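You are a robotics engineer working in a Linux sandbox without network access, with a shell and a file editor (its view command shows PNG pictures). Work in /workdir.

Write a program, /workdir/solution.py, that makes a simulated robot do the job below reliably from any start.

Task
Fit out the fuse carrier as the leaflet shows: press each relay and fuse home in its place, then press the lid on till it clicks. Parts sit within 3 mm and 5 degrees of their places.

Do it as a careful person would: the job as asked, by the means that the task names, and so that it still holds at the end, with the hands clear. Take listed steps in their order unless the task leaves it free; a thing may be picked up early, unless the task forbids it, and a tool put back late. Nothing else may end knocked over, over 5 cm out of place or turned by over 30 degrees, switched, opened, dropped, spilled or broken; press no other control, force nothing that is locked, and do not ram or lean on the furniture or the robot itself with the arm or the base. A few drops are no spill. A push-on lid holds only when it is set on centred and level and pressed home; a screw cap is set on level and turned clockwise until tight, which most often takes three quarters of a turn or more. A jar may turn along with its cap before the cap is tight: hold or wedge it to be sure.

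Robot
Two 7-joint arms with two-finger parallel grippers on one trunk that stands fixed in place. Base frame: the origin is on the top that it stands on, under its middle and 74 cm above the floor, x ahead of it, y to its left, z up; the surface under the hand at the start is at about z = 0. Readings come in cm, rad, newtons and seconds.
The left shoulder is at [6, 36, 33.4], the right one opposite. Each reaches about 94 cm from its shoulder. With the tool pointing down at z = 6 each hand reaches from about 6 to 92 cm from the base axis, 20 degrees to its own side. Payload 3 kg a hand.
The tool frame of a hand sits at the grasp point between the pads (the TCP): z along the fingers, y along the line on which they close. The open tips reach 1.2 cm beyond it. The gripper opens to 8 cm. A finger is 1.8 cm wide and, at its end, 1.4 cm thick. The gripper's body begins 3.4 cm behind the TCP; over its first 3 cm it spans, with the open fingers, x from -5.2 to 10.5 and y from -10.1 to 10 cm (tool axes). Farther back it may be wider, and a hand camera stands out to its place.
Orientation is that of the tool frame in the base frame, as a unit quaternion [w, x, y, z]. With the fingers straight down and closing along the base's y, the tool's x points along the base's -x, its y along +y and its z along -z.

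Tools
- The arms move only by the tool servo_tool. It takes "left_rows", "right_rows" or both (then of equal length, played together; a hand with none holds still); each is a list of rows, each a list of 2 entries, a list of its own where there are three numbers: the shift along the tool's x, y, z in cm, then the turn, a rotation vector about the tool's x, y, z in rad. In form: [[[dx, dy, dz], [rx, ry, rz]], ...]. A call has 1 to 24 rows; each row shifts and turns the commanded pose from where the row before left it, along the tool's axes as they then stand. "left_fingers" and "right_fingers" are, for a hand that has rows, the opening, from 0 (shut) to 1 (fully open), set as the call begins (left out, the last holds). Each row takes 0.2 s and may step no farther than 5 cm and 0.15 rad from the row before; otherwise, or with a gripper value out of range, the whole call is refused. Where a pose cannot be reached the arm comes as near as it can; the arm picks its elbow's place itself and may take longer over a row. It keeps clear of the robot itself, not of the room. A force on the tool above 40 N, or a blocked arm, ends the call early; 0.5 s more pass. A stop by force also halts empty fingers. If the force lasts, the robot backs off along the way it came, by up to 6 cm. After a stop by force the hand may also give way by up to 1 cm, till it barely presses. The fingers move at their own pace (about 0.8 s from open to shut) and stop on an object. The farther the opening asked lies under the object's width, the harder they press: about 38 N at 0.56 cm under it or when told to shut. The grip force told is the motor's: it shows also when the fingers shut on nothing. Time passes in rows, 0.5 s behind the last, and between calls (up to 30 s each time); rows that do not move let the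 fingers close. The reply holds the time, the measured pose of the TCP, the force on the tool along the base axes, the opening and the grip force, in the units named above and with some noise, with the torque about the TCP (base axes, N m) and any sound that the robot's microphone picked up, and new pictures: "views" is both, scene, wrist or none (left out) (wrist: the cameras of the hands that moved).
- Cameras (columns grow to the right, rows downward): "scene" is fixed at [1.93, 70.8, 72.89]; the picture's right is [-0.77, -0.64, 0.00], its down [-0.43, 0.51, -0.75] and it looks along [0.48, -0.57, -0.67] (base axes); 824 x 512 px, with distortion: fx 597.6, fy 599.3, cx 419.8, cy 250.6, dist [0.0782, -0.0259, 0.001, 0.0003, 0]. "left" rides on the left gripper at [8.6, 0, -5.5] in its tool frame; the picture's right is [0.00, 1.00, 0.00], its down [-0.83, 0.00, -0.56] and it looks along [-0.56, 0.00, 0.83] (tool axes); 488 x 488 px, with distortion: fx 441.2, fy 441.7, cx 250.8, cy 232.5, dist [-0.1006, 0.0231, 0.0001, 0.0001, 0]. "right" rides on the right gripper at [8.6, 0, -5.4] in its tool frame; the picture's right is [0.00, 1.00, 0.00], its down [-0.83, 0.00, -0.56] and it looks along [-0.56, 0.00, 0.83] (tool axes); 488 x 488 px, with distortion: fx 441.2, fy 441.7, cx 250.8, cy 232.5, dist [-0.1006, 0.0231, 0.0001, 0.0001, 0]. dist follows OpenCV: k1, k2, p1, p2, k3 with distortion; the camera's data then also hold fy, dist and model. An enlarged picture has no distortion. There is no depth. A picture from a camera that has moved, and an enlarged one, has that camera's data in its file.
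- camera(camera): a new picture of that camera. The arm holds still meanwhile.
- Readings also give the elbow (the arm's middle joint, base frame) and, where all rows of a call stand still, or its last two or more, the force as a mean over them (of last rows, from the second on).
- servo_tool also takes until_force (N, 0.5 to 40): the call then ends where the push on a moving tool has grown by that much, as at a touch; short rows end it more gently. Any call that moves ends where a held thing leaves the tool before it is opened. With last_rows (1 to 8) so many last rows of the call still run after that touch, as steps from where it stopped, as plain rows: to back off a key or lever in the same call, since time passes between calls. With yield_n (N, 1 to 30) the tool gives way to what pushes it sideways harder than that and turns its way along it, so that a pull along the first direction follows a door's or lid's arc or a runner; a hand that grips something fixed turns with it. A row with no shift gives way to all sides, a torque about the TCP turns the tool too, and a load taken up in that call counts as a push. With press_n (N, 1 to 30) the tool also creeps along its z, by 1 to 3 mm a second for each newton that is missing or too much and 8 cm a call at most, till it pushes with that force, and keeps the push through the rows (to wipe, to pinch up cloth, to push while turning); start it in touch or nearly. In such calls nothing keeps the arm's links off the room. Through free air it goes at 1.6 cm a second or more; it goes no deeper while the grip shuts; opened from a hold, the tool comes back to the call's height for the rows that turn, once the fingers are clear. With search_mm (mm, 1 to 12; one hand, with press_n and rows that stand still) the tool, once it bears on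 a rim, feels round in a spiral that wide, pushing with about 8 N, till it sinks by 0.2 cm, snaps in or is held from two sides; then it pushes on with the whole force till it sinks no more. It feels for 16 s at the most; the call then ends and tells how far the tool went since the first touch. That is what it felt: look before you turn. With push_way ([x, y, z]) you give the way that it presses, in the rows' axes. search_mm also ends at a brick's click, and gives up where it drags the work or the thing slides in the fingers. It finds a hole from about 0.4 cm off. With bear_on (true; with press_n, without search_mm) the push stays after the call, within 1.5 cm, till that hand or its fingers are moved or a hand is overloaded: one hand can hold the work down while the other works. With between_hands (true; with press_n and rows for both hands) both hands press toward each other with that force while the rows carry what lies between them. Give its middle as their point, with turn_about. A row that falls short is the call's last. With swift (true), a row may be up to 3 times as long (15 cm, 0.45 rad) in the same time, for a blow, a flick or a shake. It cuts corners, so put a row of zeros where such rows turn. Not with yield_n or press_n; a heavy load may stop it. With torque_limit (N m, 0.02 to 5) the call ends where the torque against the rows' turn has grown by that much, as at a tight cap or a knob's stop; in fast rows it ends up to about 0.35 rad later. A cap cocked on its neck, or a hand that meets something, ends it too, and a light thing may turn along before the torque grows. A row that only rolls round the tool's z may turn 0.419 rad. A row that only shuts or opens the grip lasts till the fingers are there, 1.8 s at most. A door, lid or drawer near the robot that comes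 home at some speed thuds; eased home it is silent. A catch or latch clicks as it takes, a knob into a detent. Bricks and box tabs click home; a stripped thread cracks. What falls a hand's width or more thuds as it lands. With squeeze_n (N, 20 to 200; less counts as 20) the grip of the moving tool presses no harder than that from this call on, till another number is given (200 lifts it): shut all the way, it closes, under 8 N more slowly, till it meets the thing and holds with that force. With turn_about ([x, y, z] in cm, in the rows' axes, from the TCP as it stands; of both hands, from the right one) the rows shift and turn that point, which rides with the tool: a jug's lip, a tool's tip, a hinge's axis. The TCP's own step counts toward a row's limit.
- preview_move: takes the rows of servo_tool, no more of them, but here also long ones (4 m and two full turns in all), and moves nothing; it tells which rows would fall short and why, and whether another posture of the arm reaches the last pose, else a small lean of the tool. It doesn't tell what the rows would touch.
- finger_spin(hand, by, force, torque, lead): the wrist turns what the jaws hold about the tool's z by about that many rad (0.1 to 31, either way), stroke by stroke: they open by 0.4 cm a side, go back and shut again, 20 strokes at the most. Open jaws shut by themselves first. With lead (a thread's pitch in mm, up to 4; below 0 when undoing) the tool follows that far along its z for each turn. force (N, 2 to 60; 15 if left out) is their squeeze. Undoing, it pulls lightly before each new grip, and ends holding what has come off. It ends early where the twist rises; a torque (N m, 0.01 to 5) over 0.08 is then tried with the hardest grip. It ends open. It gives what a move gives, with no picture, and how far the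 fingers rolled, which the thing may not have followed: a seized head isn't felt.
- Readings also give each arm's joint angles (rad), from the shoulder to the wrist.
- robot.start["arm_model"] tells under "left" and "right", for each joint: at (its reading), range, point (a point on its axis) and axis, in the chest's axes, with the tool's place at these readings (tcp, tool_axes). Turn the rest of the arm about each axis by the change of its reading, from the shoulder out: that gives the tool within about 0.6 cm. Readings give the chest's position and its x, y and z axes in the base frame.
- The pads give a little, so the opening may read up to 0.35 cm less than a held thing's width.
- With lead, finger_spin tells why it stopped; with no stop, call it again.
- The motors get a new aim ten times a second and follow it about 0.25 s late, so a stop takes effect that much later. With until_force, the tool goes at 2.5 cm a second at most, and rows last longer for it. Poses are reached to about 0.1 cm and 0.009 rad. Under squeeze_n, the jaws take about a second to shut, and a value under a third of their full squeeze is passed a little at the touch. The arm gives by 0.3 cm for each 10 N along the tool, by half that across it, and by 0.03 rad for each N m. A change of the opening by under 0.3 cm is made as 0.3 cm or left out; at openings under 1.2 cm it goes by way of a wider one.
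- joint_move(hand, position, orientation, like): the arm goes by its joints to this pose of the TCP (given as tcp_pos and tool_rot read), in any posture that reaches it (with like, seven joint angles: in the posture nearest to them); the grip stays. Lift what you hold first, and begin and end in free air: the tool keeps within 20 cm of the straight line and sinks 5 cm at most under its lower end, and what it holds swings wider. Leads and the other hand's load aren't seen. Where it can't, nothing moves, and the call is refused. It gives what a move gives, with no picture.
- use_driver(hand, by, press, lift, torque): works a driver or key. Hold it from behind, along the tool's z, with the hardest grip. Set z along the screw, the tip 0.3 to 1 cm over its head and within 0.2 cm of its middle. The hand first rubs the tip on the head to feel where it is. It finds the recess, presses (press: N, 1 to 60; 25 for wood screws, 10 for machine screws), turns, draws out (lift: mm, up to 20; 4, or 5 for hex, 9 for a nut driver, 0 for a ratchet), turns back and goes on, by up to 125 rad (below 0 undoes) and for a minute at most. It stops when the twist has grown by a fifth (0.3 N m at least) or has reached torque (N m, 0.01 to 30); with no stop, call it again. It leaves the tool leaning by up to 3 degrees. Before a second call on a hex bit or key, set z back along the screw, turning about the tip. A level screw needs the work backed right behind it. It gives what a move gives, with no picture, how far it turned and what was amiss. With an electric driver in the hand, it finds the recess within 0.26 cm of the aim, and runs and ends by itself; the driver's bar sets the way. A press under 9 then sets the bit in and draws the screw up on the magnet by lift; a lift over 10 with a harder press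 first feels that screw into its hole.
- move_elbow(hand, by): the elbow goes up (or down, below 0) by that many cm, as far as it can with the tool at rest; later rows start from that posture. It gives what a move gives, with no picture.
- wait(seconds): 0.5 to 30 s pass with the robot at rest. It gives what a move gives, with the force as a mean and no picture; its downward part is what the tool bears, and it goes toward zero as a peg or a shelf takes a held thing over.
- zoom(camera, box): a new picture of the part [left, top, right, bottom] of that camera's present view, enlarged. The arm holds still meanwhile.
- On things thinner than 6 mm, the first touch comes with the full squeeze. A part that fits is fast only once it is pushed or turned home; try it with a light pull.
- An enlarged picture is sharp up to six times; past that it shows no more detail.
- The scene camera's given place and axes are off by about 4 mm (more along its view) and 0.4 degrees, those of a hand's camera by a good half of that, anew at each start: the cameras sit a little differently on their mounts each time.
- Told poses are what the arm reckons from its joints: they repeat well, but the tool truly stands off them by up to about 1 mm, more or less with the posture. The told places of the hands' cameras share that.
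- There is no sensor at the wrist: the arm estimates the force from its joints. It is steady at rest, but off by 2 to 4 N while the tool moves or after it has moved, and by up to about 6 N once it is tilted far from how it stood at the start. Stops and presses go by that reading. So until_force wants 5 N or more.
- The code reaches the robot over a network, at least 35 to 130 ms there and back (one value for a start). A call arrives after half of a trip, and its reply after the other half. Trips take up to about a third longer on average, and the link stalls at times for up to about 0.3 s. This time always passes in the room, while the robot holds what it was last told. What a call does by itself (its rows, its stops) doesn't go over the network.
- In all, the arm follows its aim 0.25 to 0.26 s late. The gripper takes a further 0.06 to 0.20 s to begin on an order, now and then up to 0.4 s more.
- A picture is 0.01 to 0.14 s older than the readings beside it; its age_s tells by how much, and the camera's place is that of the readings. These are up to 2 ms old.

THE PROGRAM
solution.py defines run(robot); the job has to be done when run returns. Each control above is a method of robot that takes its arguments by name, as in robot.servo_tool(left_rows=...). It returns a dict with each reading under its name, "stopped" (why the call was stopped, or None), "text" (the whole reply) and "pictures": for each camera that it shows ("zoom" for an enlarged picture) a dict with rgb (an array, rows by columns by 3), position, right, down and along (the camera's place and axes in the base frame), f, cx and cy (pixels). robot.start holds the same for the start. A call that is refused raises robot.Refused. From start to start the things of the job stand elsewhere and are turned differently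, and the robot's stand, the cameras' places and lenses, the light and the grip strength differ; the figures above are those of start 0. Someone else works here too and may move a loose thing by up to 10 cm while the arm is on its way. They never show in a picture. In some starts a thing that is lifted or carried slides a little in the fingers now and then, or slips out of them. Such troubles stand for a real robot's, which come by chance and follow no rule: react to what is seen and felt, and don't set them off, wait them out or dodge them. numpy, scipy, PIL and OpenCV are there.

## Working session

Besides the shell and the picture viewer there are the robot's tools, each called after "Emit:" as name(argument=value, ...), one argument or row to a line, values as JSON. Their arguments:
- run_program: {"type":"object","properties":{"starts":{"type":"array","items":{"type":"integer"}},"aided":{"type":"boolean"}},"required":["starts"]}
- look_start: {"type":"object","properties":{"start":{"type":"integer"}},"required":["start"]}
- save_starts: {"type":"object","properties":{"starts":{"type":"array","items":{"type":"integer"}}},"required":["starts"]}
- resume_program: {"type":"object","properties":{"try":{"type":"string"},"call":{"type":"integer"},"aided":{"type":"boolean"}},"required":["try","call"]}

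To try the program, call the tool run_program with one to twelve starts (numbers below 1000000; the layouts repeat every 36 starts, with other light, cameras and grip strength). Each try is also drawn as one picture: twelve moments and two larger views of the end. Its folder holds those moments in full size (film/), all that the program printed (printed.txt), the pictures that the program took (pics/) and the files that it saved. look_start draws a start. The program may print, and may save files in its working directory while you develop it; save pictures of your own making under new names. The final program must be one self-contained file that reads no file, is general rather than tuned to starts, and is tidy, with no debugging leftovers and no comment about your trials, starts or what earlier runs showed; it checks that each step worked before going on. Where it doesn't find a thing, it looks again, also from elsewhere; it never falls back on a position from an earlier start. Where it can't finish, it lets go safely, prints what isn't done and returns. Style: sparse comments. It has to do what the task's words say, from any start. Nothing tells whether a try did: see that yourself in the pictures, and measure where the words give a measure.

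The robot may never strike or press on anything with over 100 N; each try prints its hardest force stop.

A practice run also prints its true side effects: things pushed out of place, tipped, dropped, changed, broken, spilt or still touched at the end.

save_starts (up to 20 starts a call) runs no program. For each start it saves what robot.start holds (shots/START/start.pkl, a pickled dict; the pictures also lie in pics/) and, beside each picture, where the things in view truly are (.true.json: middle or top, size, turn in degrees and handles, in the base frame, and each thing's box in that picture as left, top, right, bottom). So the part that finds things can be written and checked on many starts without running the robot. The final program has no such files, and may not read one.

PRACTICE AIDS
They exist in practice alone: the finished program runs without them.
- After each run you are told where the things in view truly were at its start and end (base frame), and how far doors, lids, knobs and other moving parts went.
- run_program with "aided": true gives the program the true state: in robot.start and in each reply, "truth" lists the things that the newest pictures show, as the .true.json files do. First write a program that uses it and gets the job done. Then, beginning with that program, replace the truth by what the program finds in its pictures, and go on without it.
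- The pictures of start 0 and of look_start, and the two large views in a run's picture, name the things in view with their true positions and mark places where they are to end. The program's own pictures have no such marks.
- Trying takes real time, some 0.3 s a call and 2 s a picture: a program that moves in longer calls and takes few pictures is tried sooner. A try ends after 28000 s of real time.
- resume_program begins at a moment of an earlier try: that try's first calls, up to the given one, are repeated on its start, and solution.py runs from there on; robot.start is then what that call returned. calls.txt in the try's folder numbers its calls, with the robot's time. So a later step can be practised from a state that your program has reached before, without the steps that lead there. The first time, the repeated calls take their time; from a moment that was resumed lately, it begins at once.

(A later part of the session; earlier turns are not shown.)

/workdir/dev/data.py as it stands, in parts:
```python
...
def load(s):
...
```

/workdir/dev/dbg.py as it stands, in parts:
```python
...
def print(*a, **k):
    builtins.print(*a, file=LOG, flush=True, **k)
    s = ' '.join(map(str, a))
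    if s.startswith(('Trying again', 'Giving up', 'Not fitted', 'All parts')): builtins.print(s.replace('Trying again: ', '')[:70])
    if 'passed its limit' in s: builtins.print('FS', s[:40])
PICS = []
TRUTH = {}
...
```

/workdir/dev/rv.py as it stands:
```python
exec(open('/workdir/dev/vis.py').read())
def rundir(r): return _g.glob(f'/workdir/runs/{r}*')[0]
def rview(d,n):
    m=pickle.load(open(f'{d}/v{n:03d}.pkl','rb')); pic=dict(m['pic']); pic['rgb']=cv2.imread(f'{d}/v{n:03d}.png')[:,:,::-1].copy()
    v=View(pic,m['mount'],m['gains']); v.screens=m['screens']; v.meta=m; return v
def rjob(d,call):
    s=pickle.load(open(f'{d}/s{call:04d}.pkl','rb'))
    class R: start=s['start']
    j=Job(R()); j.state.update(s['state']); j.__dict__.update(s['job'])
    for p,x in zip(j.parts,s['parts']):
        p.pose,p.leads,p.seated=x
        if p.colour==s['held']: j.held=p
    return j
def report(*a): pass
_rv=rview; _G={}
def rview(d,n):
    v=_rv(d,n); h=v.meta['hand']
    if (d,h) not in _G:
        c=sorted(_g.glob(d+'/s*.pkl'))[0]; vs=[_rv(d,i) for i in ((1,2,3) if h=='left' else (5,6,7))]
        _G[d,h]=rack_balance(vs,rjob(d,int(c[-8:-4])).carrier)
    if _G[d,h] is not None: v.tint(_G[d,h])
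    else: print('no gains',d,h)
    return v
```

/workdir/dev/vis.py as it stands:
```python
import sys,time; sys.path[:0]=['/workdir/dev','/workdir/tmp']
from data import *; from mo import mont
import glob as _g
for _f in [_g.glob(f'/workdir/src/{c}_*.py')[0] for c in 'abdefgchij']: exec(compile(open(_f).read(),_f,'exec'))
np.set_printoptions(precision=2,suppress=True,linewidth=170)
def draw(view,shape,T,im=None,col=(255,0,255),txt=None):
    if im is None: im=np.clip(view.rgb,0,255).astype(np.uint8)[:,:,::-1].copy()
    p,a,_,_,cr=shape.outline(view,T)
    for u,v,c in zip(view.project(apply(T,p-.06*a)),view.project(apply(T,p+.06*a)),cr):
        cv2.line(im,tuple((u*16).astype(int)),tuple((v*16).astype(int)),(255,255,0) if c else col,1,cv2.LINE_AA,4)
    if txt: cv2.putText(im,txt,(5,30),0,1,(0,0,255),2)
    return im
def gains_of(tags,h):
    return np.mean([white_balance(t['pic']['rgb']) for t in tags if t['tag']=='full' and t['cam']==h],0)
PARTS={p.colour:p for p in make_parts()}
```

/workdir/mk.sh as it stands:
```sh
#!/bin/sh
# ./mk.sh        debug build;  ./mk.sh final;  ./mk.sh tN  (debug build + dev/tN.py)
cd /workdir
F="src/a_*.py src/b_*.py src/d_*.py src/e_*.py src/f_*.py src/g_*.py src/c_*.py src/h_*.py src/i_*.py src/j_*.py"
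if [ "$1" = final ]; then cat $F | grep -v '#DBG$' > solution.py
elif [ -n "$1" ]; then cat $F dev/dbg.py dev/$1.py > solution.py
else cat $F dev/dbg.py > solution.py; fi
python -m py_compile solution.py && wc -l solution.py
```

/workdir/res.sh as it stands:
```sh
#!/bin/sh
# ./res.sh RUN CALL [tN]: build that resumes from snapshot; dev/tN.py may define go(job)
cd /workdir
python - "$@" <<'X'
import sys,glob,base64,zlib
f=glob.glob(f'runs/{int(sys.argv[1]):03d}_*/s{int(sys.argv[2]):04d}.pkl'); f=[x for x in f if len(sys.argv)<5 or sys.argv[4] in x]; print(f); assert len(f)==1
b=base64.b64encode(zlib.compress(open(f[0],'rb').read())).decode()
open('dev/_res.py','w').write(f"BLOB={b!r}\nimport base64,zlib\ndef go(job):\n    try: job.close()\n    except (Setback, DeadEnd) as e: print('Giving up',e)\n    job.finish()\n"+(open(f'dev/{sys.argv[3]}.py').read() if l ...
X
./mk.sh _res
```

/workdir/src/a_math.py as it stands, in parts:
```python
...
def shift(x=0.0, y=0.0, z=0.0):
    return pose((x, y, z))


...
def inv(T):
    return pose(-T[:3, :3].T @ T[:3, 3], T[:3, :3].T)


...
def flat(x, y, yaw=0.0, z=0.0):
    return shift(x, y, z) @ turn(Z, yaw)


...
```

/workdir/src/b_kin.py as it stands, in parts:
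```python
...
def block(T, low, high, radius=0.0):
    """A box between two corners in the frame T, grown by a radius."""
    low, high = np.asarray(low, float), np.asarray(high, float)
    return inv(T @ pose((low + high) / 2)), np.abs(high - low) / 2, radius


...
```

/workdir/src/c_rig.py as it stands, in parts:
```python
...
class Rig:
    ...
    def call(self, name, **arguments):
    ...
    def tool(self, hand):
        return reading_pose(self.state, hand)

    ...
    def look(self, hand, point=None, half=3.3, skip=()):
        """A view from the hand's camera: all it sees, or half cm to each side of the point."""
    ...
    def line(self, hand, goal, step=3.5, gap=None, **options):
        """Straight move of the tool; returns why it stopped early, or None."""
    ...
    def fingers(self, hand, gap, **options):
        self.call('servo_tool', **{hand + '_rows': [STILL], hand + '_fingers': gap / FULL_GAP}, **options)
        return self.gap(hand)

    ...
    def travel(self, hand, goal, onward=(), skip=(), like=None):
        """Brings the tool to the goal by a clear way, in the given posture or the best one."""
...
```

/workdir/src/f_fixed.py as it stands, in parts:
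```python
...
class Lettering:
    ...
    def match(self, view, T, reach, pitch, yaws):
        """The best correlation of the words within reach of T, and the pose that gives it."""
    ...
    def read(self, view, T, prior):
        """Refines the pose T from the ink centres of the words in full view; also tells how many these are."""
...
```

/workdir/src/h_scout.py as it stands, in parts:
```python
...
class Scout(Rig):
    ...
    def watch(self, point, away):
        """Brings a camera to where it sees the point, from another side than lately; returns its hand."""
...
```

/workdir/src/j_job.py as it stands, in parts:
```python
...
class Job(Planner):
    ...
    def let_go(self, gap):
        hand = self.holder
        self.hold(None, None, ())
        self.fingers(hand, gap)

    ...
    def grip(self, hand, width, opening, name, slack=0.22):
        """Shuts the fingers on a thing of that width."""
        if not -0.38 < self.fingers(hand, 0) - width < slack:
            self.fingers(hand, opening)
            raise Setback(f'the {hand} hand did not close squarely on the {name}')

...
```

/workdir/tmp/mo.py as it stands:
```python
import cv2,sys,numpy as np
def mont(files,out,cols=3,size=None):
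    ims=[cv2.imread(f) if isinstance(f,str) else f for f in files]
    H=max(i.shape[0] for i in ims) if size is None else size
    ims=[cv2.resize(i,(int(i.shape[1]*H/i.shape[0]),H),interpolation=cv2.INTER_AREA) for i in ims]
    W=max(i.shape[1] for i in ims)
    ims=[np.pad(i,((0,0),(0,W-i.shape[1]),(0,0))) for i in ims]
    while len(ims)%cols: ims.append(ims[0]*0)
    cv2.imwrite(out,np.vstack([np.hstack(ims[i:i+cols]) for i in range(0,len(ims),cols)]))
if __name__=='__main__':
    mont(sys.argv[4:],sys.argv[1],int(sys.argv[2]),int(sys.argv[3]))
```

```bash
cd /workdir && grep -h "did not arrive" runs/032*/log.txt | cut -c1-220; for s in 38 46; do echo "#### $s"; awk '/== take_lid/{p=1} p' runs/032_start$s/log.txt | grep -v "still\|^-- call" | cut -c1-190 | head -75; done
```

```text
Trying again: the left arm could not travel: the left arm did not arrive (stopped (left hand): the held thing left the tool; the commanded pose is now the measured one)
Trying again: the left arm could not travel: the left arm did not arrive (stopped (left hand): the held thing left the tool; the commanded pose is now the measured one)
Trying again: the left arm could not travel: the left arm did not arrive (stopped (left hand): the held thing left the tool; the commanded pose is now the measured one)
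Trying again: the left arm could not travel: the left arm did not arrive (stopped (left hand): the held thing left the tool; the commanded pose is now the measured one)
#### 38
== take_lid
  [737] jo l  [35.11, -21.33, 25.66] F [-1.5, -0.1, -0.6] g 1.23  
   lid 6 [ 36.67 -24.36   4.41] [   0.27   -0.33 -112.28]
  [738] se l {'f': 0.0} [35.1, -21.33, 25.66] F [-1.5, -0.1, -0.7] g 0.0  
  [741] jo l  [25.08, -1.98, 18.1] F [0.2, -2.0, -0.1] g 0.0  
   carrier left 3 [25.03 -2.03  4.44] [-0.3  -0.02 -0.04]
   #99 seated grey r0.43 [27.46 -6.57  5.21] tilt 0 | err [0.06 0.03 0.01] tilt 0
  [743] se l {'f': 0.38} [25.08, -2.0, 18.09] F [0.2, -1.9, 0.0] g 3.0  
  [746] jo l  [36.7, -24.39, 14.01] F [-1.3, -1.0, 0.9] g 3.0  
   lid 6 [ 36.69 -24.27   4.48] [   0.13   -0.44 -112.35]
  [748] se l  [36.69, -24.28, 12.96] F [-1.3, -1.4, 0.2] g 3.0  
  [751] se l {'until': 10.0} [36.72, -24.22, 6.04] F [-1.7, -1.6, -0.5] g 3.0  
  [752] se l {'f': 0.0} [36.72, -24.22, 6.04] F [-1.4, -1.1, -0.2] g 1.17  
  [754] se l  [36.64, -24.21, 12.94] F [-0.4, -0.2, -1.0] g 0.0 stopped in row 2 (left hand): the held thing left the tool; the commanded pose is now the  
== press_lid
  [756] jo l  [25.13, -2.04, 15.64] F [-0.7, -1.1, -0.2] g 0.0  
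Trying again: the lid has slipped out
== take_lid
  [760] jo l  [35.09, -21.35, 25.77] F [-1.2, -1.0, 0.8] g 0.0  
   lid 6 [ 36.87 -24.27   4.42] [   0.3    -0.56 -110.46]
  [761] se l {'f': 0.0} [35.08, -21.36, 25.8] F [-1.1, -1.1, 0.7] g 0.0  
  [764] jo l  [25.09, -2.04, 18.08] F [-0.8, -0.6, -0.2] g 0.0  
   carrier left 3 [25.06 -2.03  4.43] [-0.21 -0.02 -0.04]
   #103 seated grey r0.42 [27.49 -6.58  5.2 ] tilt 0 | err [0.09 0.02 0.  ] tilt 0
  [766] se l {'f': 0.38} [25.09, -2.06, 18.06] F [-0.9, -0.5, -0.2] g 3.0  
  [770] jo l  [36.86, -24.26, 13.99] F [-0.4, -1.1, -1.8] g 3.0  
   lid 6 [ 36.75 -24.25   4.47] [   0.16   -0.03 -110.66]
  [772] se l  [36.77, -24.33, 13.03] F [-1.1, -1.5, -0.7] g 3.0  
  [775] se l {'until': 10.0} [36.82, -24.25, 6.06] F [-1.4, -0.5, 0.6] g 3.0  
  [776] se l {'f': 0.0} [36.77, -24.17, 6.0] F [-1.2, -0.6, 0.7] g 1.17  
  [778] se l  [36.79, -24.24, 12.95] F [-1.1, -1.0, -0.6] g 0.0 stopped in row 3 (left hand): the held thing left the tool; the commanded pose is now the  
== press_lid
  [781] jo l  [24.97, -2.04, 15.57] F [-0.3, -1.4, 0.0] g 0.0  
Trying again: the lid has slipped out
== take_lid
  [785] jo l  [35.2, -21.3, 25.79] F [-1.9, -0.2, -0.9] g 0.0  
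   lid 6 [ 36.85 -24.54   4.44] [   0.33   -0.44 -113.75]
  [788] jo l  [50.95, 18.66, 62.61] F [-0.3, -1.6, -0.6] g 0.0  
  [792] jo l  [32.71, 69.75, 34.3] F [-2.8, -0.8, -2.3] g 0.0  
  [794] se r {'f': 0.0} [32.79, -69.73, 34.24] F [-1.5, -1.0, 2.4] g 0.0  
  [796] jo r  [47.86, -32.84, 25.32] F [-2.0, -2.3, 2.0] g 0.0  
  [799] jo r  [25.0, -1.97, 18.39] F [-2.4, -1.8, 0.2] g 0.0  
   carrier right 6 [24.92 -2.05  4.41] [-0.15 -0.04  0.15]
  [802] se r {'f': 0.38} [25.04, -2.0, 18.36] F [-2.4, -1.7, 0.2] g 3.0  
  [804] jo r  [36.78, -24.63, 14.19] F [-1.6, -1.0, 0.8] g 3.0  
   lid 6 [ 36.86 -24.41   4.39] [   0.26   -0.24 -113.72]
  [806] se r  [36.9, -24.39, 13.19] F [-2.7, -2.1, 1.5] g 3.0  
  [809] se r {'until': 10.0} [36.87, -24.37, 6.11] F [-1.2, -1.0, 1.9] g 3.0  
  [810] se r {'f': 0.0} [36.86, -24.36, 6.12] F [-1.1, -0.8, 2.1] g 1.17  
  [812] se r  [36.86, -24.43, 13.3] F [-1.5, -0.7, 0.8] g 1.17  
== press_lid
  [813] jo r  [28.84, -9.47, 18.92] F [-2.2, -0.8, -1.0] g 1.17  
  [815] jo r  [24.83, -2.01, 15.77] F [-2.5, -2.3, -0.1] g 1.17  
   lid held 4 [-0.08 -0.05  0.07] [ 0.5   0.39 -0.15]
  [817] se r  [24.98, -1.98, 14.13] F [-1.2, -0.6, -1.2] g 1.17  
  [820] se r {'until': 10.0} [24.95, -2.02, 10.74] F [-2.4, -1.4, -0.3] g 1.17  
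  [821] se r  [24.99, -1.94, 10.77] F [-2.2, -2.5, 0.6] g 1.17  
  [824] se r {'press': 8.6} [24.96, -1.91, 9.57] F [-0.5, -1.4, 0.3] g 1.17  
  [827] se r {'until': 26.0} [25.01, -1.95, 9.18] F [-1.2, -1.0, 2.3] g 1.17 stopped in row 14 (right hand): the force on the tool changed by as much as was asked; the heard: snap
  [828] se r {'f': 0.38} [24.99, -1.94, 9.17] F [-2.1, -0.1, 2.3] g 2.97  
  [829] se r  [24.97, -1.99, 15.69] F [-2.4, -1.8, -0.6] g 2.97  
  [833] jo r  [48.21, -33.17, 23.82] F [-3.1, -0.5, 2.0] g 2.97  
  [836] jo r  [32.74, -69.77, 34.3] F [-2.1, -0.7, 2.3] g 2.97  
  [840] jo r  [32.77, -69.74, 34.28] F [-2.4, -1.3, 3.1] g 2.97  
All parts are home and the lid has clicked shut.
#### 46
== take_lid
  [578] jo l  [37.83, -23.19, 25.69] F [0.8, 1.7, -2.3] g 0.0  
   lid 6 [ 39.46 -26.24   4.37] [  0.12  -0.42 110.51]
  [580] se l {'f': 0.0} [37.81, -23.19, 25.71] F [0.7, 1.8, -2.3] g 0.0  
  [582] jo l  [29.86, 3.05, 18.01] F [-0.1, -1.6, -2.1] g 0.0  
   carrier left 3 [29.92  3.1   4.39] [0.03 0.   0.03]
   #92 seated grey r0.40 [32.36 -1.45  5.13] tilt 0 | err [-0.04  0.15 -0.07] tilt 0
  [585] se l {'f': 0.38} [29.87, 3.02, 18.01] F [-0.1, -1.7, -2.0] g 3.01  
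  [588] jo l  [39.46, -26.29, 13.87] F [1.3, -0.6, -1.7] g 3.01  
   lid 6 [ 39.48 -26.24   4.45] [  0.2   -0.16 110.21]
  [589] se l  [39.51, -26.17, 13.01] F [1.1, -1.8, -2.2] g 3.01  
  [593] se l {'until': 10.0} [39.42, -26.27, 6.01] F [1.2, -2.4, -1.3] g 3.01  
  [594] se l {'f': 0.0} [39.42, -26.27, 6.0] F [1.1, -2.3, -1.2] g 1.15  
  [595] se l  [39.36, -26.21, 12.78] F [-0.4, -1.2, -2.4] g 0.0 stopped in row 3 (left hand): the held thing left the tool; the commanded pose is now the  
== press_lid
  [598] jo l  [29.91, 3.08, 15.52] F [1.2, -1.1, -2.5] g 0.0  
Trying again: the lid has slipped out
== take_lid
  [602] jo l  [37.89, -23.27, 25.75] F [0.4, 0.6, -1.2] g 0.0  
   lid 6 [ 39.55 -26.2    4.39] [  0.37  -0.6  115.33]
  [606] jo l  [51.07, 29.28, 30.47] F [1.2, -1.2, -4.1] g 0.0  
  [610] jo l  [32.78, 69.75, 34.28] F [-0.2, -1.7, -0.9] g 0.0  
  [611] se r {'f': 0.0} [32.8, -69.77, 34.28] F [1.4, -1.9, 0.0] g 0.0  
  [614] jo r  [51.68, -33.12, 24.62] F [0.5, -0.5, 0.0] g 0.0  
  [617] jo r  [29.92, 3.13, 18.06] F [0.0, 0.0, 0.3] g 0.0  
   carrier right 3 [29.98  2.87  4.4 ] [0.06 0.   0.02]
  [620] se r {'f': 0.38} [29.93, 3.12, 18.06] F [0.0, 0.0, 0.3] g 3.01  
  [621] jo r  [39.54, -26.26, 13.92] F [0.3, -0.3, -0.7] g 3.01  
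   lid 6 [ 39.59 -26.27   4.44] [  0.1   -0.25 115.16]
  [623] se r  [39.58, -26.24, 12.98] F [0.1, 0.1, 0.1] g 3.01  
  [626] se r {'until': 10.0} [39.6, -26.31, 5.93] F [0.3, -0.6, 0.4] g 3.01  
  [628] se r {'f': 0.0} [39.59, -26.3, 6.02] F [1.0, 0.2, -0.3] g 1.15  
  [628] se r  [39.64, -26.31, 12.95] F [0.5, 0.6, -2.0] g 1.15  
== press_lid
  [630] jo r  [29.85, 3.2, 18.0] F [-0.5, 0.4, -0.7] g 1.15  
  [631] jo r  [30.01, 2.85, 15.6] F [0.3, 0.4, -1.5] g 1.15  
   lid held 3 [-0.04  0.04  0.07] [ 0.23  0.39 -0.3 ]
  [633] se r  [29.91, 2.91, 13.99] F [-0.7, 0.7, 0.5] g 1.15  
  [636] se r {'until': 10.0} [29.94, 2.9, 10.65] F [0.0, 1.1, -1.0] g 1.15  
  [637] se r  [30.06, 2.91, 10.57] F [-0.7, 0.2, -0.7] g 1.15  
  [639] se r  [30.05, 2.91, 10.57] F [-0.6, 0.2, -0.8] g 1.15  
  [640] se r  [29.94, 2.88, 10.62] F [-0.7, 0.8, -1.5] g 1.15  
  [643] se r {'press': 6.5} [29.98, 2.95, 9.21] F [0.2, 1.7, 3.4] g 1.15  
  [646] se r {'until': 26.0} [29.99, 2.99, 9.12] F [0.1, -0.3, 0.2] g 1.15 stopped in row 11 (right hand): the force on the tool changed by as much as was asked; the heard: snap
  [646] se r {'f': 0.38} [29.93, 2.88, 9.09] F [0.1, -0.3, 0.4] g 2.97  
  [647] se r  [29.98, 2.88, 15.5] F [0.4, 0.9, -0.5] g 2.97  
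  [650] jo r  [51.98, -33.66, 23.47] F [-0.1, 1.1, -1.3] g 2.97  
  [653] jo r  [32.78, -69.73, 34.34] F [3.3, -1.6, -0.5] g 2.97  
All parts are home and the lid has clicked shut.
```

```bash
cd /workdir && export OMP_NUM_THREADS=1 && cat > tmp/seat.py <<'E'
exec(open('/workdir/dev/rv.py').read())
import glob,sys
np.set_printoptions(precision=1,suppress=True,linewidth=200)
for d in sorted(glob.glob('/workdir/runs/'+sys.argv[1]+'*')):
    j=rjob(d,int(sorted(glob.glob(d+'/s*.pkl'))[-1][-8:-4])); C=j.carrier[:3,3].round()
    last={}
    for f in sorted(glob.glob(d+'/r*_seated.pkl')):
        r=pickle.load(open(f,'rb')); last[r['colour']]=r['truth'][0]
    print(d[-7:],' | '.join(f"{p.colour[:3]} {np.array(last[p.colour]['centre'])-[*(C[:2]+p.seat[:2,3]),0]} {last[p.colour]['yaw']:.0f} {last[p.colour]['tilt']}" for p in j.parts))
E
python tmp/seat.py 032; grep -h -B3 -A2 "passed its limit" runs/032*/log.txt | cut -c1-230
```

```text
start38 yel [0.  0.  5.2] -90 0 | gre [0.  0.  5.2] -90 0 | gre [0.  0.  5.2] -90 0 | blu [0. 0. 5.] 90 2 | red [0.  0.  4.9] 90 0 | ora [0.  0.  4.9] 90 1
start39 yel [0.  0.  5.2] -90 0 | gre [0.  0.  5.2] -90 1 | gre [0.1 0.  5.2] -90 2 | blu [ 0.  -0.1  4.9] 90 2 | red [0.  0.  4.9] 90 0 | ora [ 0.  -0.1  5. ] 90 3
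start40 yel [0.  0.  5.2] -90 0 | gre [0.  0.  5.2] -90 0 | gre [ 0.  -0.   5.2] -89 1 | blu [0.  0.1 4.9] -90 0 | red [0.  0.1 4.9] 90 0 | ora [ 0.  -0.   4.9] 90 1
start41 yel [0.  0.  5.2] -90 0 | gre [0.  0.  5.2] -90 0 | gre [0.  0.  5.2] -90 0 | blu [0. 0. 5.] 90 1 | red [0.  0.  4.9] 90 1 | ora [0.  0.  4.9] 90 0
start42 yel [0.  0.  5.2] -90 0 | gre [0.  0.  5.2] -90 0 | gre [0.  0.  5.2] -90 0 | blu [ 0.  -0.1  4.9] 90 2 | red [0.  0.  4.9] 90 0 | ora [0.  0.  4.9] 90 0
start44 yel [0.  0.  5.2] -90 0 | gre [0.  0.  5.2] -90 0 | gre [0.  0.  5.2] -90 0 | blu [0.  0.  4.9] 90 0 | red [0.  0.  4.9] 90 0 | ora [0.  0.  4.9] 90 0
start45 yel [0.  0.  5.2] -90 0 | gre [0.  0.  5.2] -90 0 | gre [0.  0.  5.2] -91 0 | blu [0.  0.  4.9] 90 2 | red [0.  0.  4.9] 90 1 | ora [0.  0.  4.9] 90 0
start46 yel [0.  0.  5.2] -90 0 | gre [0.  0.  5.2] -90 0 | gre [ 0.  -0.   5.2] -90 0 | blu [0.  0.1 4.9] 90 1 | red [ 0.  -0.1  4.9] 90 1 | ora [ 0.  -0.   4.9] 90 0
start50 yel [0.  0.  5.2] -90 0 | gre [0.  0.  5.2] -90 1 | gre [ 0.  -0.   5.2] -90 0 | blu [0.  0.1 4.9] 90 0 | red [0.  0.  4.9] 90 0 | ora [ 0.  -0.1  4.9] 90 2
start59 yel [0.  0.  5.2] -90 0 | gre [0.  0.  5.2] -90 0 | gre [0.  0.  5.2] -90 0 | blu [0. 0. 5.] 90 2 | red [0.  0.  4.9] 90 0 | ora [0.  0.  4.9] 90 0
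start67 yel [0.  0.  5.2] -91 0 | gre [0.  0.  5.2] -90 0 | gre [0.  0.  5.2] -90 0 | blu [0.  0.  4.9] 90 0 | red [0.  0.  4.9] 90 0 | ora [0.  0.  4.9] 90 1
start69 yel [0.  0.  5.2] -90 0 | gre [0.  0.  5.2] -89 0 | gre [0.  0.  5.2] -89 0 | blu [0.  0.  4.9] 90 0 | red [ 0.  -0.1  4.9] 90 1 | ora [0.  0.  4.9] 90 0
  [198] se r {'until': 10.0} [26.43, 3.26, 5.12] F [0.6, 0.0, 0.8] g 0.0  
  [199] se r {'press': 6.8} [26.38, 3.22, 4.66] F [0.6, -1.9, 8.1] g 0.0  
  [205] se r {'until': 14.0, 'press': 6.8} [33.04, 7.08, 3.38] F [0.3, -1.1, 2.5] g 0.0  
  [209] se r {'until': 14.0, 'press': 6.8} [37.87, 9.9, 1.4] F [0.6, -1.2, 2.5] g 0.0 stopped in row 19 (right hand): the force on the tool passed its limit at 40 N (the readin 
  [210] se r  [37.79, 9.91, 11.57] F [3.3, -0.3, 1.5] g 0.0  
-- call 168
--
  [229] se r {'until': 10.0} [28.47, 13.22, 4.89] F [1.0, -0.1, 0.2] g 0.0  
  [231] se r {'press': 6.2} [28.47, 13.28, 4.52] F [-0.7, -1.5, 6.1] g 0.0  
  [236] se r {'until': 14.0, 'press': 6.2} [32.28, 20.06, 4.02] F [-2.3, -1.8, 7.0] g 0.0  
  [238] se r {'until': 14.0, 'press': 6.2} [32.83, 21.02, 4.03] F [-0.2, -0.9, 4.1] g 0.0 stopped in row 6 (right hand): the force on the tool passed its limit at 40 N (the reading 
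  [239] se r  [32.8, 20.99, 11.44] F [0.9, 0.4, -0.9] g 0.0  
-- call 199
--
  [462] se l  [27.15, 7.56, 10.42] F [2.2, -1.4, 0.4] g 0.8  
  [463] se l  [27.11, 7.54, 7.76] F [2.2, -1.2, -0.9] g 0.8  
  [466] se l {'press': 7.1} [27.14, 7.53, 6.78] F [0.6, 1.1, 6.6] g 0.8  
  [470] se l {'until': 26.0} [27.19, 7.55, 6.04] F [0.6, -1.6, -0.2] g 0.8 stopped in row 16 (left hand): the force on the tool passed its limit at 52 N (the reading heard: snap
  [472] se l {'f': 0.15} [27.19, 7.55, 6.03] F [0.8, -2.2, -0.7] g 1.19  
  [472] se l  [27.09, 7.53, 10.92] F [-1.3, -1.7, -2.3] g 1.19  
--
  [537] se l  [27.17, -1.53, 8.34] F [-0.1, -2.7, -1.4] g 0.8  
  [540] se l {'press': 6.6} [27.17, -1.62, 7.65] F [0.6, -0.2, 6.2] g 0.8  
  [557] se l {'press': 8.6, 'search': 5.0} [27.26, -1.63, 6.87] F [0.3, 6.7, 5.2] g 0.8  the left tool went since the first touch: [0.09, -0.02, -0.79]
  [559] se l {'until': 26.0} [27.27, -1.75, 6.72] F [1.6, -1.1, -2.2] g 0.8 stopped in row 8 (left hand): the force on the tool passed its limit at 40 N (the readings 
  [561] se l {'press': 26.6} [27.27, -1.75, 6.71] F [-3.6, 8.2, 26.5] g 0.8  
  [562] se l {'f': 0.15} [27.24, -1.75, 6.71] F [2.2, -1.3, -3.4] g 1.19  
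```

```bash
cd /workdir && python - <<'E'
import glob,re
import numpy as np
n=0;lids=0
for f in sorted(glob.glob('runs/029*/log.txt')+glob.glob('runs/031*/log.txt')+glob.glob('runs/032*/log.txt')+glob.glob('runs/02[678]*/log.txt')):
    ph='';grip=None;prev=None;k=0
    for l in open(f):
        if l.startswith('== '): ph=l[3:].strip(); lids+=ph=='press_lid'
        m=re.match(r'\s+\[(\d+)\] (\w\w) (\w) (.*?)\[([^\]]*)\] F .* g ([\d.]+)(.*)',l)
        if not m: continue
        t=int(m[1]); p=np.array(eval(m[5]))
        if "'f': 0.0}" in m[4] and float(m[6])>0.5: grip=(t,p,ph,m[3]);k=0
        elif 'left the tool' in m[7] and grip:
            print(f[5:16],grip[2][:22].ljust(22),'|',ph[:9].ljust(9),m[2],'dt',t-grip[0],'move#',k,'from',grip[1].round(),'to',p.round(), m[7][:18])
        else: k+=1
print(lids)
E
```

```text
028_start27 pick_up blue 60 A fuse | hand_over jo dt 22 move# 6 from [34. 44.  1.] to [29. 35. 11.]  stopped (left han
028_start27 pick_up blue 60 A fuse | hand_over jo dt 13 move# 4 from [36. 39.  2.] to [25.  7. 25.]  stopped (left han
028_start4/ take_lid               | take_lid  se dt 1 move# 0 from [ 28. -25.   6.] to [ 28. -25.  13.]  stopped in row 3 
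028_start5/ pick_up red 50 A fuse  | put_down  jo dt 6 move# 1 from [ 12. -14.   1.] to [20. -7.  9.]  stopped (left han
028_start9/ take_lid               | press_lid jo dt 4 move# 1 from [ 49. -29.   6.] to [ 49. -33.  15.]  stopped (right ha
029_start34 pick_up yellow FUEL re | put_down  jo dt 6 move# 2 from [ 9. 22.  2.] to [11. 18. 15.]  stopped (right ha
029_start7/ pick_up yellow FUEL re | pick_up y se dt 1 move# 0 from [24.  8.  2.] to [23.  8.  9.]  stopped in row 3 
029_start7/ pick_up green FAN rela | put_down  jo dt 6 move# 1 from [ 10. -18.   3.] to [ 14. -12.  10.]  stopped (left han
031_start23 pick_up yellow FUEL re | pick_up y se dt 1 move# 0 from [17.  1.  2.] to [18. -1.  9.]  stopped in row 3 
031_start23 pick_up green FAN rela | pick_up g se dt 1 move# 0 from [9. 8. 2.] to [17. 12.  9.]  stopped in row 4 
031_start25 pick_up green FAN rela | pick_up g se dt 1 move# 0 from [28. 20.  2.] to [28. 20.  9.]  stopped in row 3 
031_start28 pick_up green FAN rela | hand_over jo dt 6 move# 1 from [38. 21.  2.] to [36. 17. 13.]  stopped (left han
031_start33 pick_up yellow FUEL re | pick_up y se dt 1 move# 0 from [ 3. 20.  3.] to [ 3. 20. 10.]  stopped in row 2 
032_start38 pick_up yellow FUEL re | pick_up y se dt 1 move# 0 from [30. 18.  3.] to [29. 20. 10.]  stopped in row 3 
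032_start38 take_lid               | take_lid  se dt 2 move# 0 from [ 37. -24.   6.] to [ 37. -24.  13.]  stopped in row 2 
032_start38 take_lid               | take_lid  se dt 2 move# 0 from [ 37. -24.   6.] to [ 37. -24.  13.]  stopped in row 3 
032_start40 pick_up green FAN rela | pick_up g se dt 1 move# 0 from [10. 17.  2.] to [13. 16.  9.]  stopped in row 3 
032_start40 hand_over blue 60 A fu | insert bl jo dt 12 move# 3 from [33.  0. 24.] to [22.  3. 12.]  stopped (left han
032_start41 pick_up green FAN rela | pick_up g se dt 1 move# 0 from [28.  5.  4.] to [29.  7. 11.]  stopped in row 3 
032_start41 pick_up grey HORN rela | pick_up g se dt 1 move# 0 from [34. 14.  2.] to [32. 14.  9.]  stopped in row 3 
032_start41 pick_up red 50 A fuse  | put_down  se dt 12 move# 3 from [ 12. -14.   2.] to [36. 32.  2.]  stopped in row 5 
032_start41 pick_up orange 40 A fu | pick_up o se dt 2 move# 0 from [ 14. -14.   2.] to [ 16. -15.   9.]  stopped in row 3 
032_start42 pick_up green FAN rela | pick_up g se dt 1 move# 0 from [41.  8.  3.] to [39.  6. 10.]  stopped in row 3 
032_start42 pick_up grey HORN rela | pick_up g se dt 2 move# 0 from [39. 33.  2.] to [38. 34.  9.]  stopped in row 3 
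032_start42 pick_up orange 40 A fu | put_down  jo dt 16 move# 4 from [ 9. -8.  1.] to [39. 26.  9.]  stopped (left han
032_start45 pick_up green FAN rela | pick_up g se dt 1 move# 0 from [18. 10.  2.] to [19. 11.  9.]  stopped in row 3 
032_start45 pick_up red 50 A fuse  | hand_over jo dt 12 move# 6 from [ 16. -15.   2.] to [33.  9. 10.]  stopped (left han
032_start46 pick_up blue 60 A fuse | put_down  jo dt 6 move# 2 from [15. -2.  1.] to [36. 21.  8.]  stopped (left han
032_start46 take_lid               | take_lid  se dt 1 move# 0 from [ 39. -26.   6.] to [ 39. -26.  13.]  stopped in row 3 
032_start67 pick_up yellow FUEL re | put_down  se dt 9 move# 3 from [11. 15.  2.] to [36. 23.  7.]  stopped in row 2 
57
```

```bash
cd /workdir && awk '/== take_lid/{p=1} p' runs/032_start44/log.txt | grep -v "still" | cut -c1-150 | head -32; cat > dev/t20.py <<'E'
DROP = (2, -9, 25)
def go(job):
    h = job.holder
    T = job.carrier @ flat(*DROP, 9.5)
    job.travel(h, T @ inv(job.grasp))
    job.let_go(3); job.call('wait', seconds=1.5)
    job.things['lid'] = [block(T, (-12, -12, -14), (12, 12, 0))]
    job.fingers(h, 0)
    job.line(h, shift(z=10) @ job.tool(h))
    job.sights = []
    for away in (48, 48, 48, 30, 30):
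        h = job.watch(T[:3, 3] * [1, 1, 0] + 4.4 * Z, away)
        job.look(h, skip=['lid']); builtins.print(len(PICS) - 1, TRUTH.get('fuse carrier lid'))
E
```

```text
== take_lid
  [559] jo r  [39.42, -28.26, 25.81] F [0.1, -0.4, 0.9] g 1.17  head pan, tilt: [-0.042, 1.072]
   lid 6 [ 41.17 -31.37   4.32] [ 0.14  0.1  18.6 ]
  [564] jo r  [32.75, -69.73, 34.29] F [1.0, -0.7, 0.5] g 1.17  head pan, tilt: [-0.042, 1.072]
  [565] se l {'f': 0.0} [32.77, 69.76, 34.32] F [-0.9, 2.3, 0.8] g 0.0  head pan, tilt: [-0.042, 1.072]
  [568] jo l  [51.24, 33.42, 24.54] F [-0.6, 1.4, 0.0] g 0.0  head pan, tilt: [-0.042, 1.072]
  [571] jo l  [29.97, -2.04, 18.01] F [-0.3, 1.0, 0.1] g 0.0  head pan, tilt: [-0.042, 1.072]
   carrier left 3 [29.91 -2.    4.41] [-0.04  0.01 -0.05]
  [573] se l {'f': 0.38} [30.0, -2.02, 18.0] F [-0.2, 0.8, -0.3] g 2.99  head pan, tilt: [-0.042, 1.072]
  [576] jo l  [41.18, -31.42, 13.87] F [1.4, -0.5, 1.4] g 2.99  head pan, tilt: [-0.042, 1.072]
   lid 6 [ 41.12 -31.35   4.43] [-0.04  0.21 18.71]
  [578] se l  [41.1, -31.36, 12.92] F [1.1, 0.8, 1.2] g 2.99  head pan, tilt: [-0.042, 1.072]
  [582] se l {'until': 10.0} [41.14, -31.36, 6.06] F [-0.3, 0.9, 1.5] g 2.99  head pan, tilt: [-0.042, 1.072]
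  [583] se l {'f': 0.0} [41.13, -31.35, 6.05] F [0.5, 0.4, 1.3] g 1.15  head pan, tilt: [-0.042, 1.072]
  [584] se l  [41.09, -31.29, 12.85] F [-0.3, -0.7, 0.2] g 1.15  head pan, tilt: [-0.042, 1.072]
-- call 466
== press_lid
  [587] jo l  [29.92, -1.97, 15.63] F [0.2, -1.5, 0.6] g 1.15  head pan, tilt: [-0.042, 1.072]
   lid held 4 [-0.    0.04  0.08] [-0.89  0.19 -0.  ]
  [589] se l  [29.87, -2.01, 14.06] F [0.5, 1.1, 0.2] g 1.15  head pan, tilt: [-0.042, 1.072]
  [592] se l {'until': 10.0} [29.92, -2.09, 10.72] F [0.3, -0.8, -0.6] g 1.15  head pan, tilt: [-0.042, 1.072]
  [593] se l  [29.89, -2.12, 10.64] F [-0.9, 0.5, 1.4] g 1.15  head pan, tilt: [-0.042, 1.072]
  [596] se l {'press': 9.4} [29.93, -2.1, 9.37] F [-0.1, -2.4, -0.7] g 1.15  head pan, tilt: [-0.042, 1.072]
  [599] se l {'until': 26.0} [30.01, -2.11, 9.11] F [-2.8, 3.6, 20.1] g 1.15  head pan, tilt: [-0.042, 1.072]|heard: snap
  [600] se l {'f': 0.38} [30.0, -2.1, 9.1] F [-1.3, -0.1, -0.6] g 2.97  head pan, tilt: [-0.042, 1.072]
  [601] se l  [29.86, -2.09, 14.75] F [1.2, 0.9, -0.4] g 2.97  head pan, tilt: [-0.042, 1.072]
  [602] se l  [30.09, -2.1, 15.57] F [0.9, 0.1, 1.9] g 2.97  head pan, tilt: [-0.042, 1.072]
-- call 482
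  [605] jo l  [31.72, 41.03, 30.82] F [-0.3, -1.4, 1.0] g 2.97  head pan, tilt: [-0.042, 1.072]
  [608] jo l  [32.77, 69.78, 34.29] F [0.5, 1.2, 1.6] g 2.97  head pan, tilt: [-0.042, 1.072]
All parts are home and the lid has clicked shut.
```

```bash
cd /workdir && ./res.sh 32 466 t20 start44
```

```text
['runs/032_start44/s0466.pkl']
2385 solution.py
```

Emit:
resume_program(
  try="032_start44",
  call=466,
  aided=true,
)

```text
start 44: the program ran to its end; ended at 608 s after 21 calls; force stops 0; side effects: none; picture: runs/033_start44/film.png
truly, at the start (base frame, cm): green fan relay middle [13.6, -9.8, 1.4], turned 122.0 degrees; yellow fuel relay middle [38.5, 34.1, 1.4], turned -43.0 degrees; grey horn relay middle [10.9, 16.5, 1.4], turned -60.0 degrees; red maxi fuse middle [15.4, -15.2, 0.4], turned 28.0 degrees; blue maxi fuse middle [13.3, -0.4, 0.4], turned 127.0 degrees; orange maxi fuse middle [21.4, -12.4, 0.4], turned 88.0 degrees; fuse carrier lid middle [41.1, -31.2, 3.1], turned -71.0 degrees; leaflet middle [54.8, 4.7, 13.3], turned -94.0 degrees
truly, at the end (base frame, cm): green fan relay middle [32.4, 2.6, 5.2], turned -90.0 degrees; yellow fuel relay middle [32.4, -2.0, 5.2], turned -90.0 degrees; red maxi fuse middle [27.2, 2.6, 4.9], turned 90.0 degrees; blue maxi fuse middle [27.2, -2.0, 4.9], turned 90.0 degrees; fuse carrier lid middle [33.6, -11.0, 6.3], turned -62.0 degrees; leaflet middle [54.8, 4.7, 13.3], turned -94.0 degrees
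83 {'name': 'fuse carrier lid', 'centre': [33.6, -11.0, 6.3], 'size': [15.8, 11.0, 6.2], 'yaw': -62.0, 'tilt': 27, 'foot_top_z': [0.0, 12.6]}
84 {'name': 'fuse carrier lid', 'centre': [33.6, -11.0, 6.3], 'size': [15.8, 11.0, 6.2], 'yaw': -62.0, 'tilt': 27, 'foot_top_z': [0.0, 12.6]}
85 {'name': 'fuse carrier lid', 'centre': [33.6, -11.0, 6.3], 'size': [15.8, 11.0, 6.2], 'yaw': -62.0, 'tilt': 27, 'foot_top_z': [0.0, 12.6]}
86 {'name': 'fuse carrier lid', 'centre': [33.6, -11.0, 6.3], 'size': [15.8, 11.0, 6.2], 'yaw': -62.0, 'tilt': 27, 'foot_top_z': [0.0, 12.6]}
87 {'name': 'fuse carrier lid', 'centre': [33.6, -11.0, 6.3], 'size': [15.8, 11.0, 6.2], 'yaw': -62.0, 'tilt': 27, 'foot_top_z': [0.0, 12.6]}
```

```bash
cd /workdir && python tmp/mo.py tmp/m.png 3 400 runs/033_start44/v08[3-7].png && for d in "-9, 2, 10" "3, 2, 40" "0, -13, 70"; do echo $d; done
```

```text
-9, 2, 10
3, 2, 40
0, -13, 70
```

View /workdir/tmp/m.png

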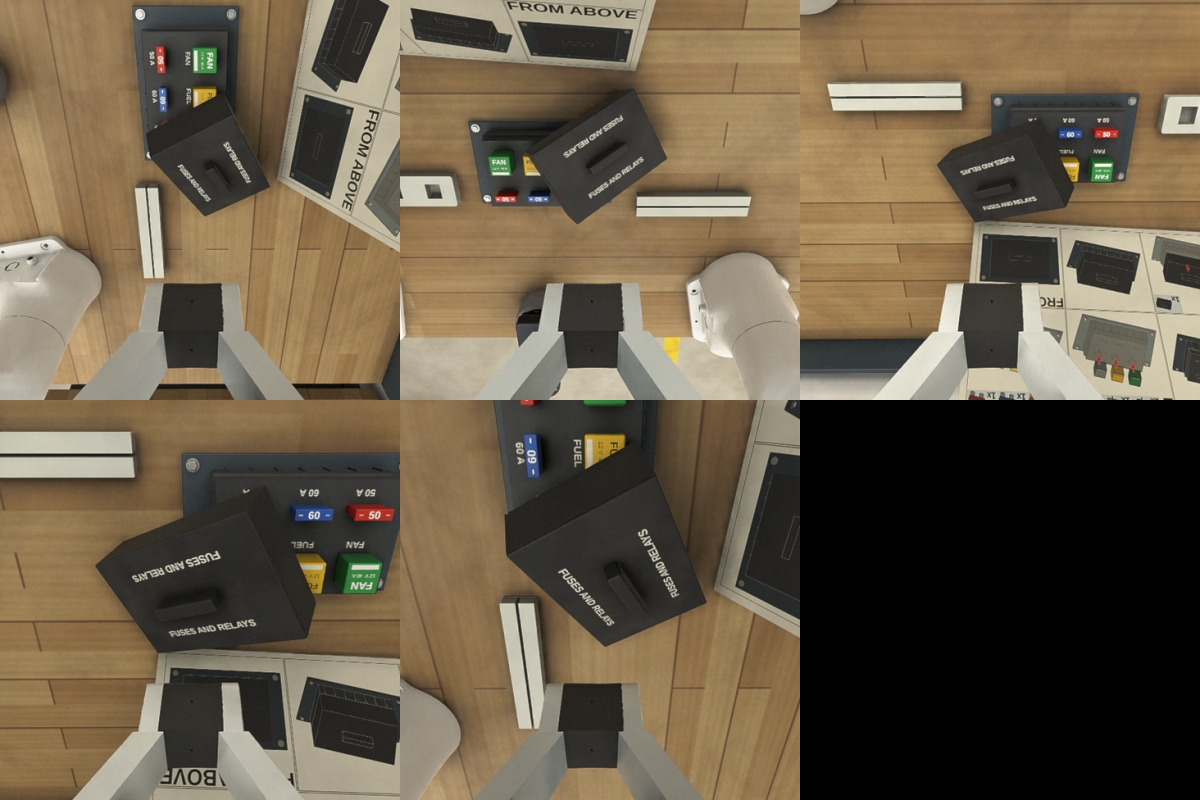

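```bash
cd /workdir && sed -i 's/^DROP = .*/DROP = (-6.5, 2, 10)/; s/builtins.print(len(PICS) - 1, TRUTH.get(.fuse carrier lid.))/print(len(PICS) - 1, TRUTH.get("fuse carrier lid"))/; s/(48, 48, 48, 30, 30)/(48, 48, 30, 30)/' dev/t20.py && ./res.sh 32 466 t20 start44
```

```text
['runs/032_start44/s0466.pkl']
2385 solution.py
```

Emit:
resume_program(
  try="032_start44",
  call=466,
  aided=true,
)

```text
start 44: the program ran to its end; ended at 604 s after 18 calls; force stops 0; side effects: none; picture: runs/034_start44/film.png
truly, at the start (base frame, cm): green fan relay middle [13.6, -9.8, 1.4], turned 122.0 degrees; yellow fuel relay middle [38.5, 34.1, 1.4], turned -43.0 degrees; grey horn relay middle [10.9, 16.5, 1.4], turned -60.0 degrees; red maxi fuse middle [15.4, -15.2, 0.4], turned 28.0 degrees; blue maxi fuse middle [13.3, -0.4, 0.4], turned 127.0 degrees; orange maxi fuse middle [21.4, -12.4, 0.4], turned 88.0 degrees; fuse carrier lid middle [41.1, -31.2, 3.1], turned -71.0 degrees; leaflet middle [54.8, 4.7, 13.3], turned -94.0 degrees
truly, at the end (base frame, cm): green fan relay middle [32.4, 2.6, 5.2], turned -90.0 degrees; yellow fuel relay middle [32.4, -2.0, 5.2], turned -90.0 degrees; grey horn relay middle [32.4, -6.6, 5.2], turned -90.0 degrees; red maxi fuse middle [27.2, 2.6, 4.9], turned 90.0 degrees; blue maxi fuse middle [27.2, -2.0, 4.9], turned 90.0 degrees; orange maxi fuse middle [27.2, -6.6, 4.9], turned 90.0 degrees; fuse carrier lid middle [13.0, -5.8, 3.1], turned -124.0 degrees; leaflet middle [54.8, 4.7, 13.3], turned -94.0 degrees
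```

```bash
cd /workdir && sed -i 's/^DROP = .*/DROP = (1, -3, 35)/' dev/t20.py && ./res.sh 32 466 t20 start44
```

```text
['runs/032_start44/s0466.pkl']
2385 solution.py
```

Emit:
resume_program(
  try="032_start44",
  call=466,
  aided=true,
)

```text
start 44: the program ran to its end; ended at 605 s after 18 calls; force stops 0; side effects: none; picture: runs/035_start44/film.png
truly, at the start (base frame, cm): green fan relay middle [13.6, -9.8, 1.4], turned 122.0 degrees; yellow fuel relay middle [38.5, 34.1, 1.4], turned -43.0 degrees; grey horn relay middle [10.9, 16.5, 1.4], turned -60.0 degrees; red maxi fuse middle [15.4, -15.2, 0.4], turned 28.0 degrees; blue maxi fuse middle [13.3, -0.4, 0.4], turned 127.0 degrees; orange maxi fuse middle [21.4, -12.4, 0.4], turned 88.0 degrees; fuse carrier lid middle [41.1, -31.2, 3.1], turned -71.0 degrees; leaflet middle [54.8, 4.7, 13.3], turned -94.0 degrees
truly, at the end (base frame, cm): green fan relay middle [32.4, 2.6, 5.2], turned -90.0 degrees; yellow fuel relay middle [32.4, -2.0, 5.2], turned -91.0 degrees; red maxi fuse middle [27.2, 2.6, 4.9], turned 90.0 degrees; blue maxi fuse middle [27.2, -2.0, 4.9], turned 90.0 degrees; fuse carrier lid middle [30.9, -10.0, 6.0], turned -18.0 degrees; leaflet middle [54.8, 4.7, 13.3], turned -94.0 degrees
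```

```bash
cd /workdir && sed -i 's/^DROP = .*/DROP = (-1, -17, 60)/' dev/t20.py && ./res.sh 32 466 t20 start44
```

```text
['runs/032_start44/s0466.pkl']
2385 solution.py
```

Emit:
resume_program(
  try="032_start44",
  call=466,
  aided=true,
)

```text
start 44: the program ran to its end; ended at 603 s after 18 calls; force stops 0; side effects: none; picture: runs/036_start44/film.png
truly, at the start (base frame, cm): green fan relay middle [13.6, -9.8, 1.4], turned 122.0 degrees; yellow fuel relay middle [38.5, 34.1, 1.4], turned -43.0 degrees; grey horn relay middle [10.9, 16.5, 1.4], turned -60.0 degrees; red maxi fuse middle [15.4, -15.2, 0.4], turned 28.0 degrees; blue maxi fuse middle [13.3, -0.4, 0.4], turned 127.0 degrees; orange maxi fuse middle [21.4, -12.4, 0.4], turned 88.0 degrees; fuse carrier lid middle [41.1, -31.2, 3.1], turned -71.0 degrees; leaflet middle [54.8, 4.7, 13.3], turned -94.0 degrees
truly, at the end (base frame, cm): green fan relay middle [32.4, 2.6, 5.2], turned -90.0 degrees; yellow fuel relay middle [32.4, -2.0, 5.2], turned -90.0 degrees; grey horn relay middle [32.4, -6.6, 5.2], turned -90.0 degrees; red maxi fuse middle [27.2, 2.6, 4.9], turned 90.0 degrees; blue maxi fuse middle [27.2, -2.0, 4.9], turned 90.0 degrees; orange maxi fuse middle [27.2, -6.6, 4.9], turned 90.0 degrees; fuse carrier lid middle [32.5, -21.4, 4.1], turned -45.0 degrees; leaflet middle [54.8, 4.7, 13.3], turned -94.0 degrees
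```

```bash
cd /workdir && grep -h "carrier lid" runs/03[456]_start44/log.txt | sed -n '1p;5p;9p' | cut -c1-170; python tmp/mo.py tmp/m.png 4 330 runs/03[456]_start44/v08[3-6].png
```

```text
83 {'name': 'fuse carrier lid', 'centre': [13.0, -5.8, 3.1], 'size': [15.8, 11.0, 6.2], 'yaw': -124.0, 'tilt': 162, 'foot_top_z': [-1.5, 7.8]}
83 {'name': 'fuse carrier lid', 'centre': [30.9, -10.0, 6.0], 'size': [15.8, 11.0, 6.2], 'yaw': -18.0, 'tilt': 32, 'foot_top_z': [0.0, 12.0]}
83 {'name': 'fuse carrier lid', 'centre': [32.5, -21.4, 4.1], 'size': [15.8, 11.0, 6.2], 'yaw': -45.0, 'tilt': 6, 'foot_top_z': [0.0, 8.2]}
```

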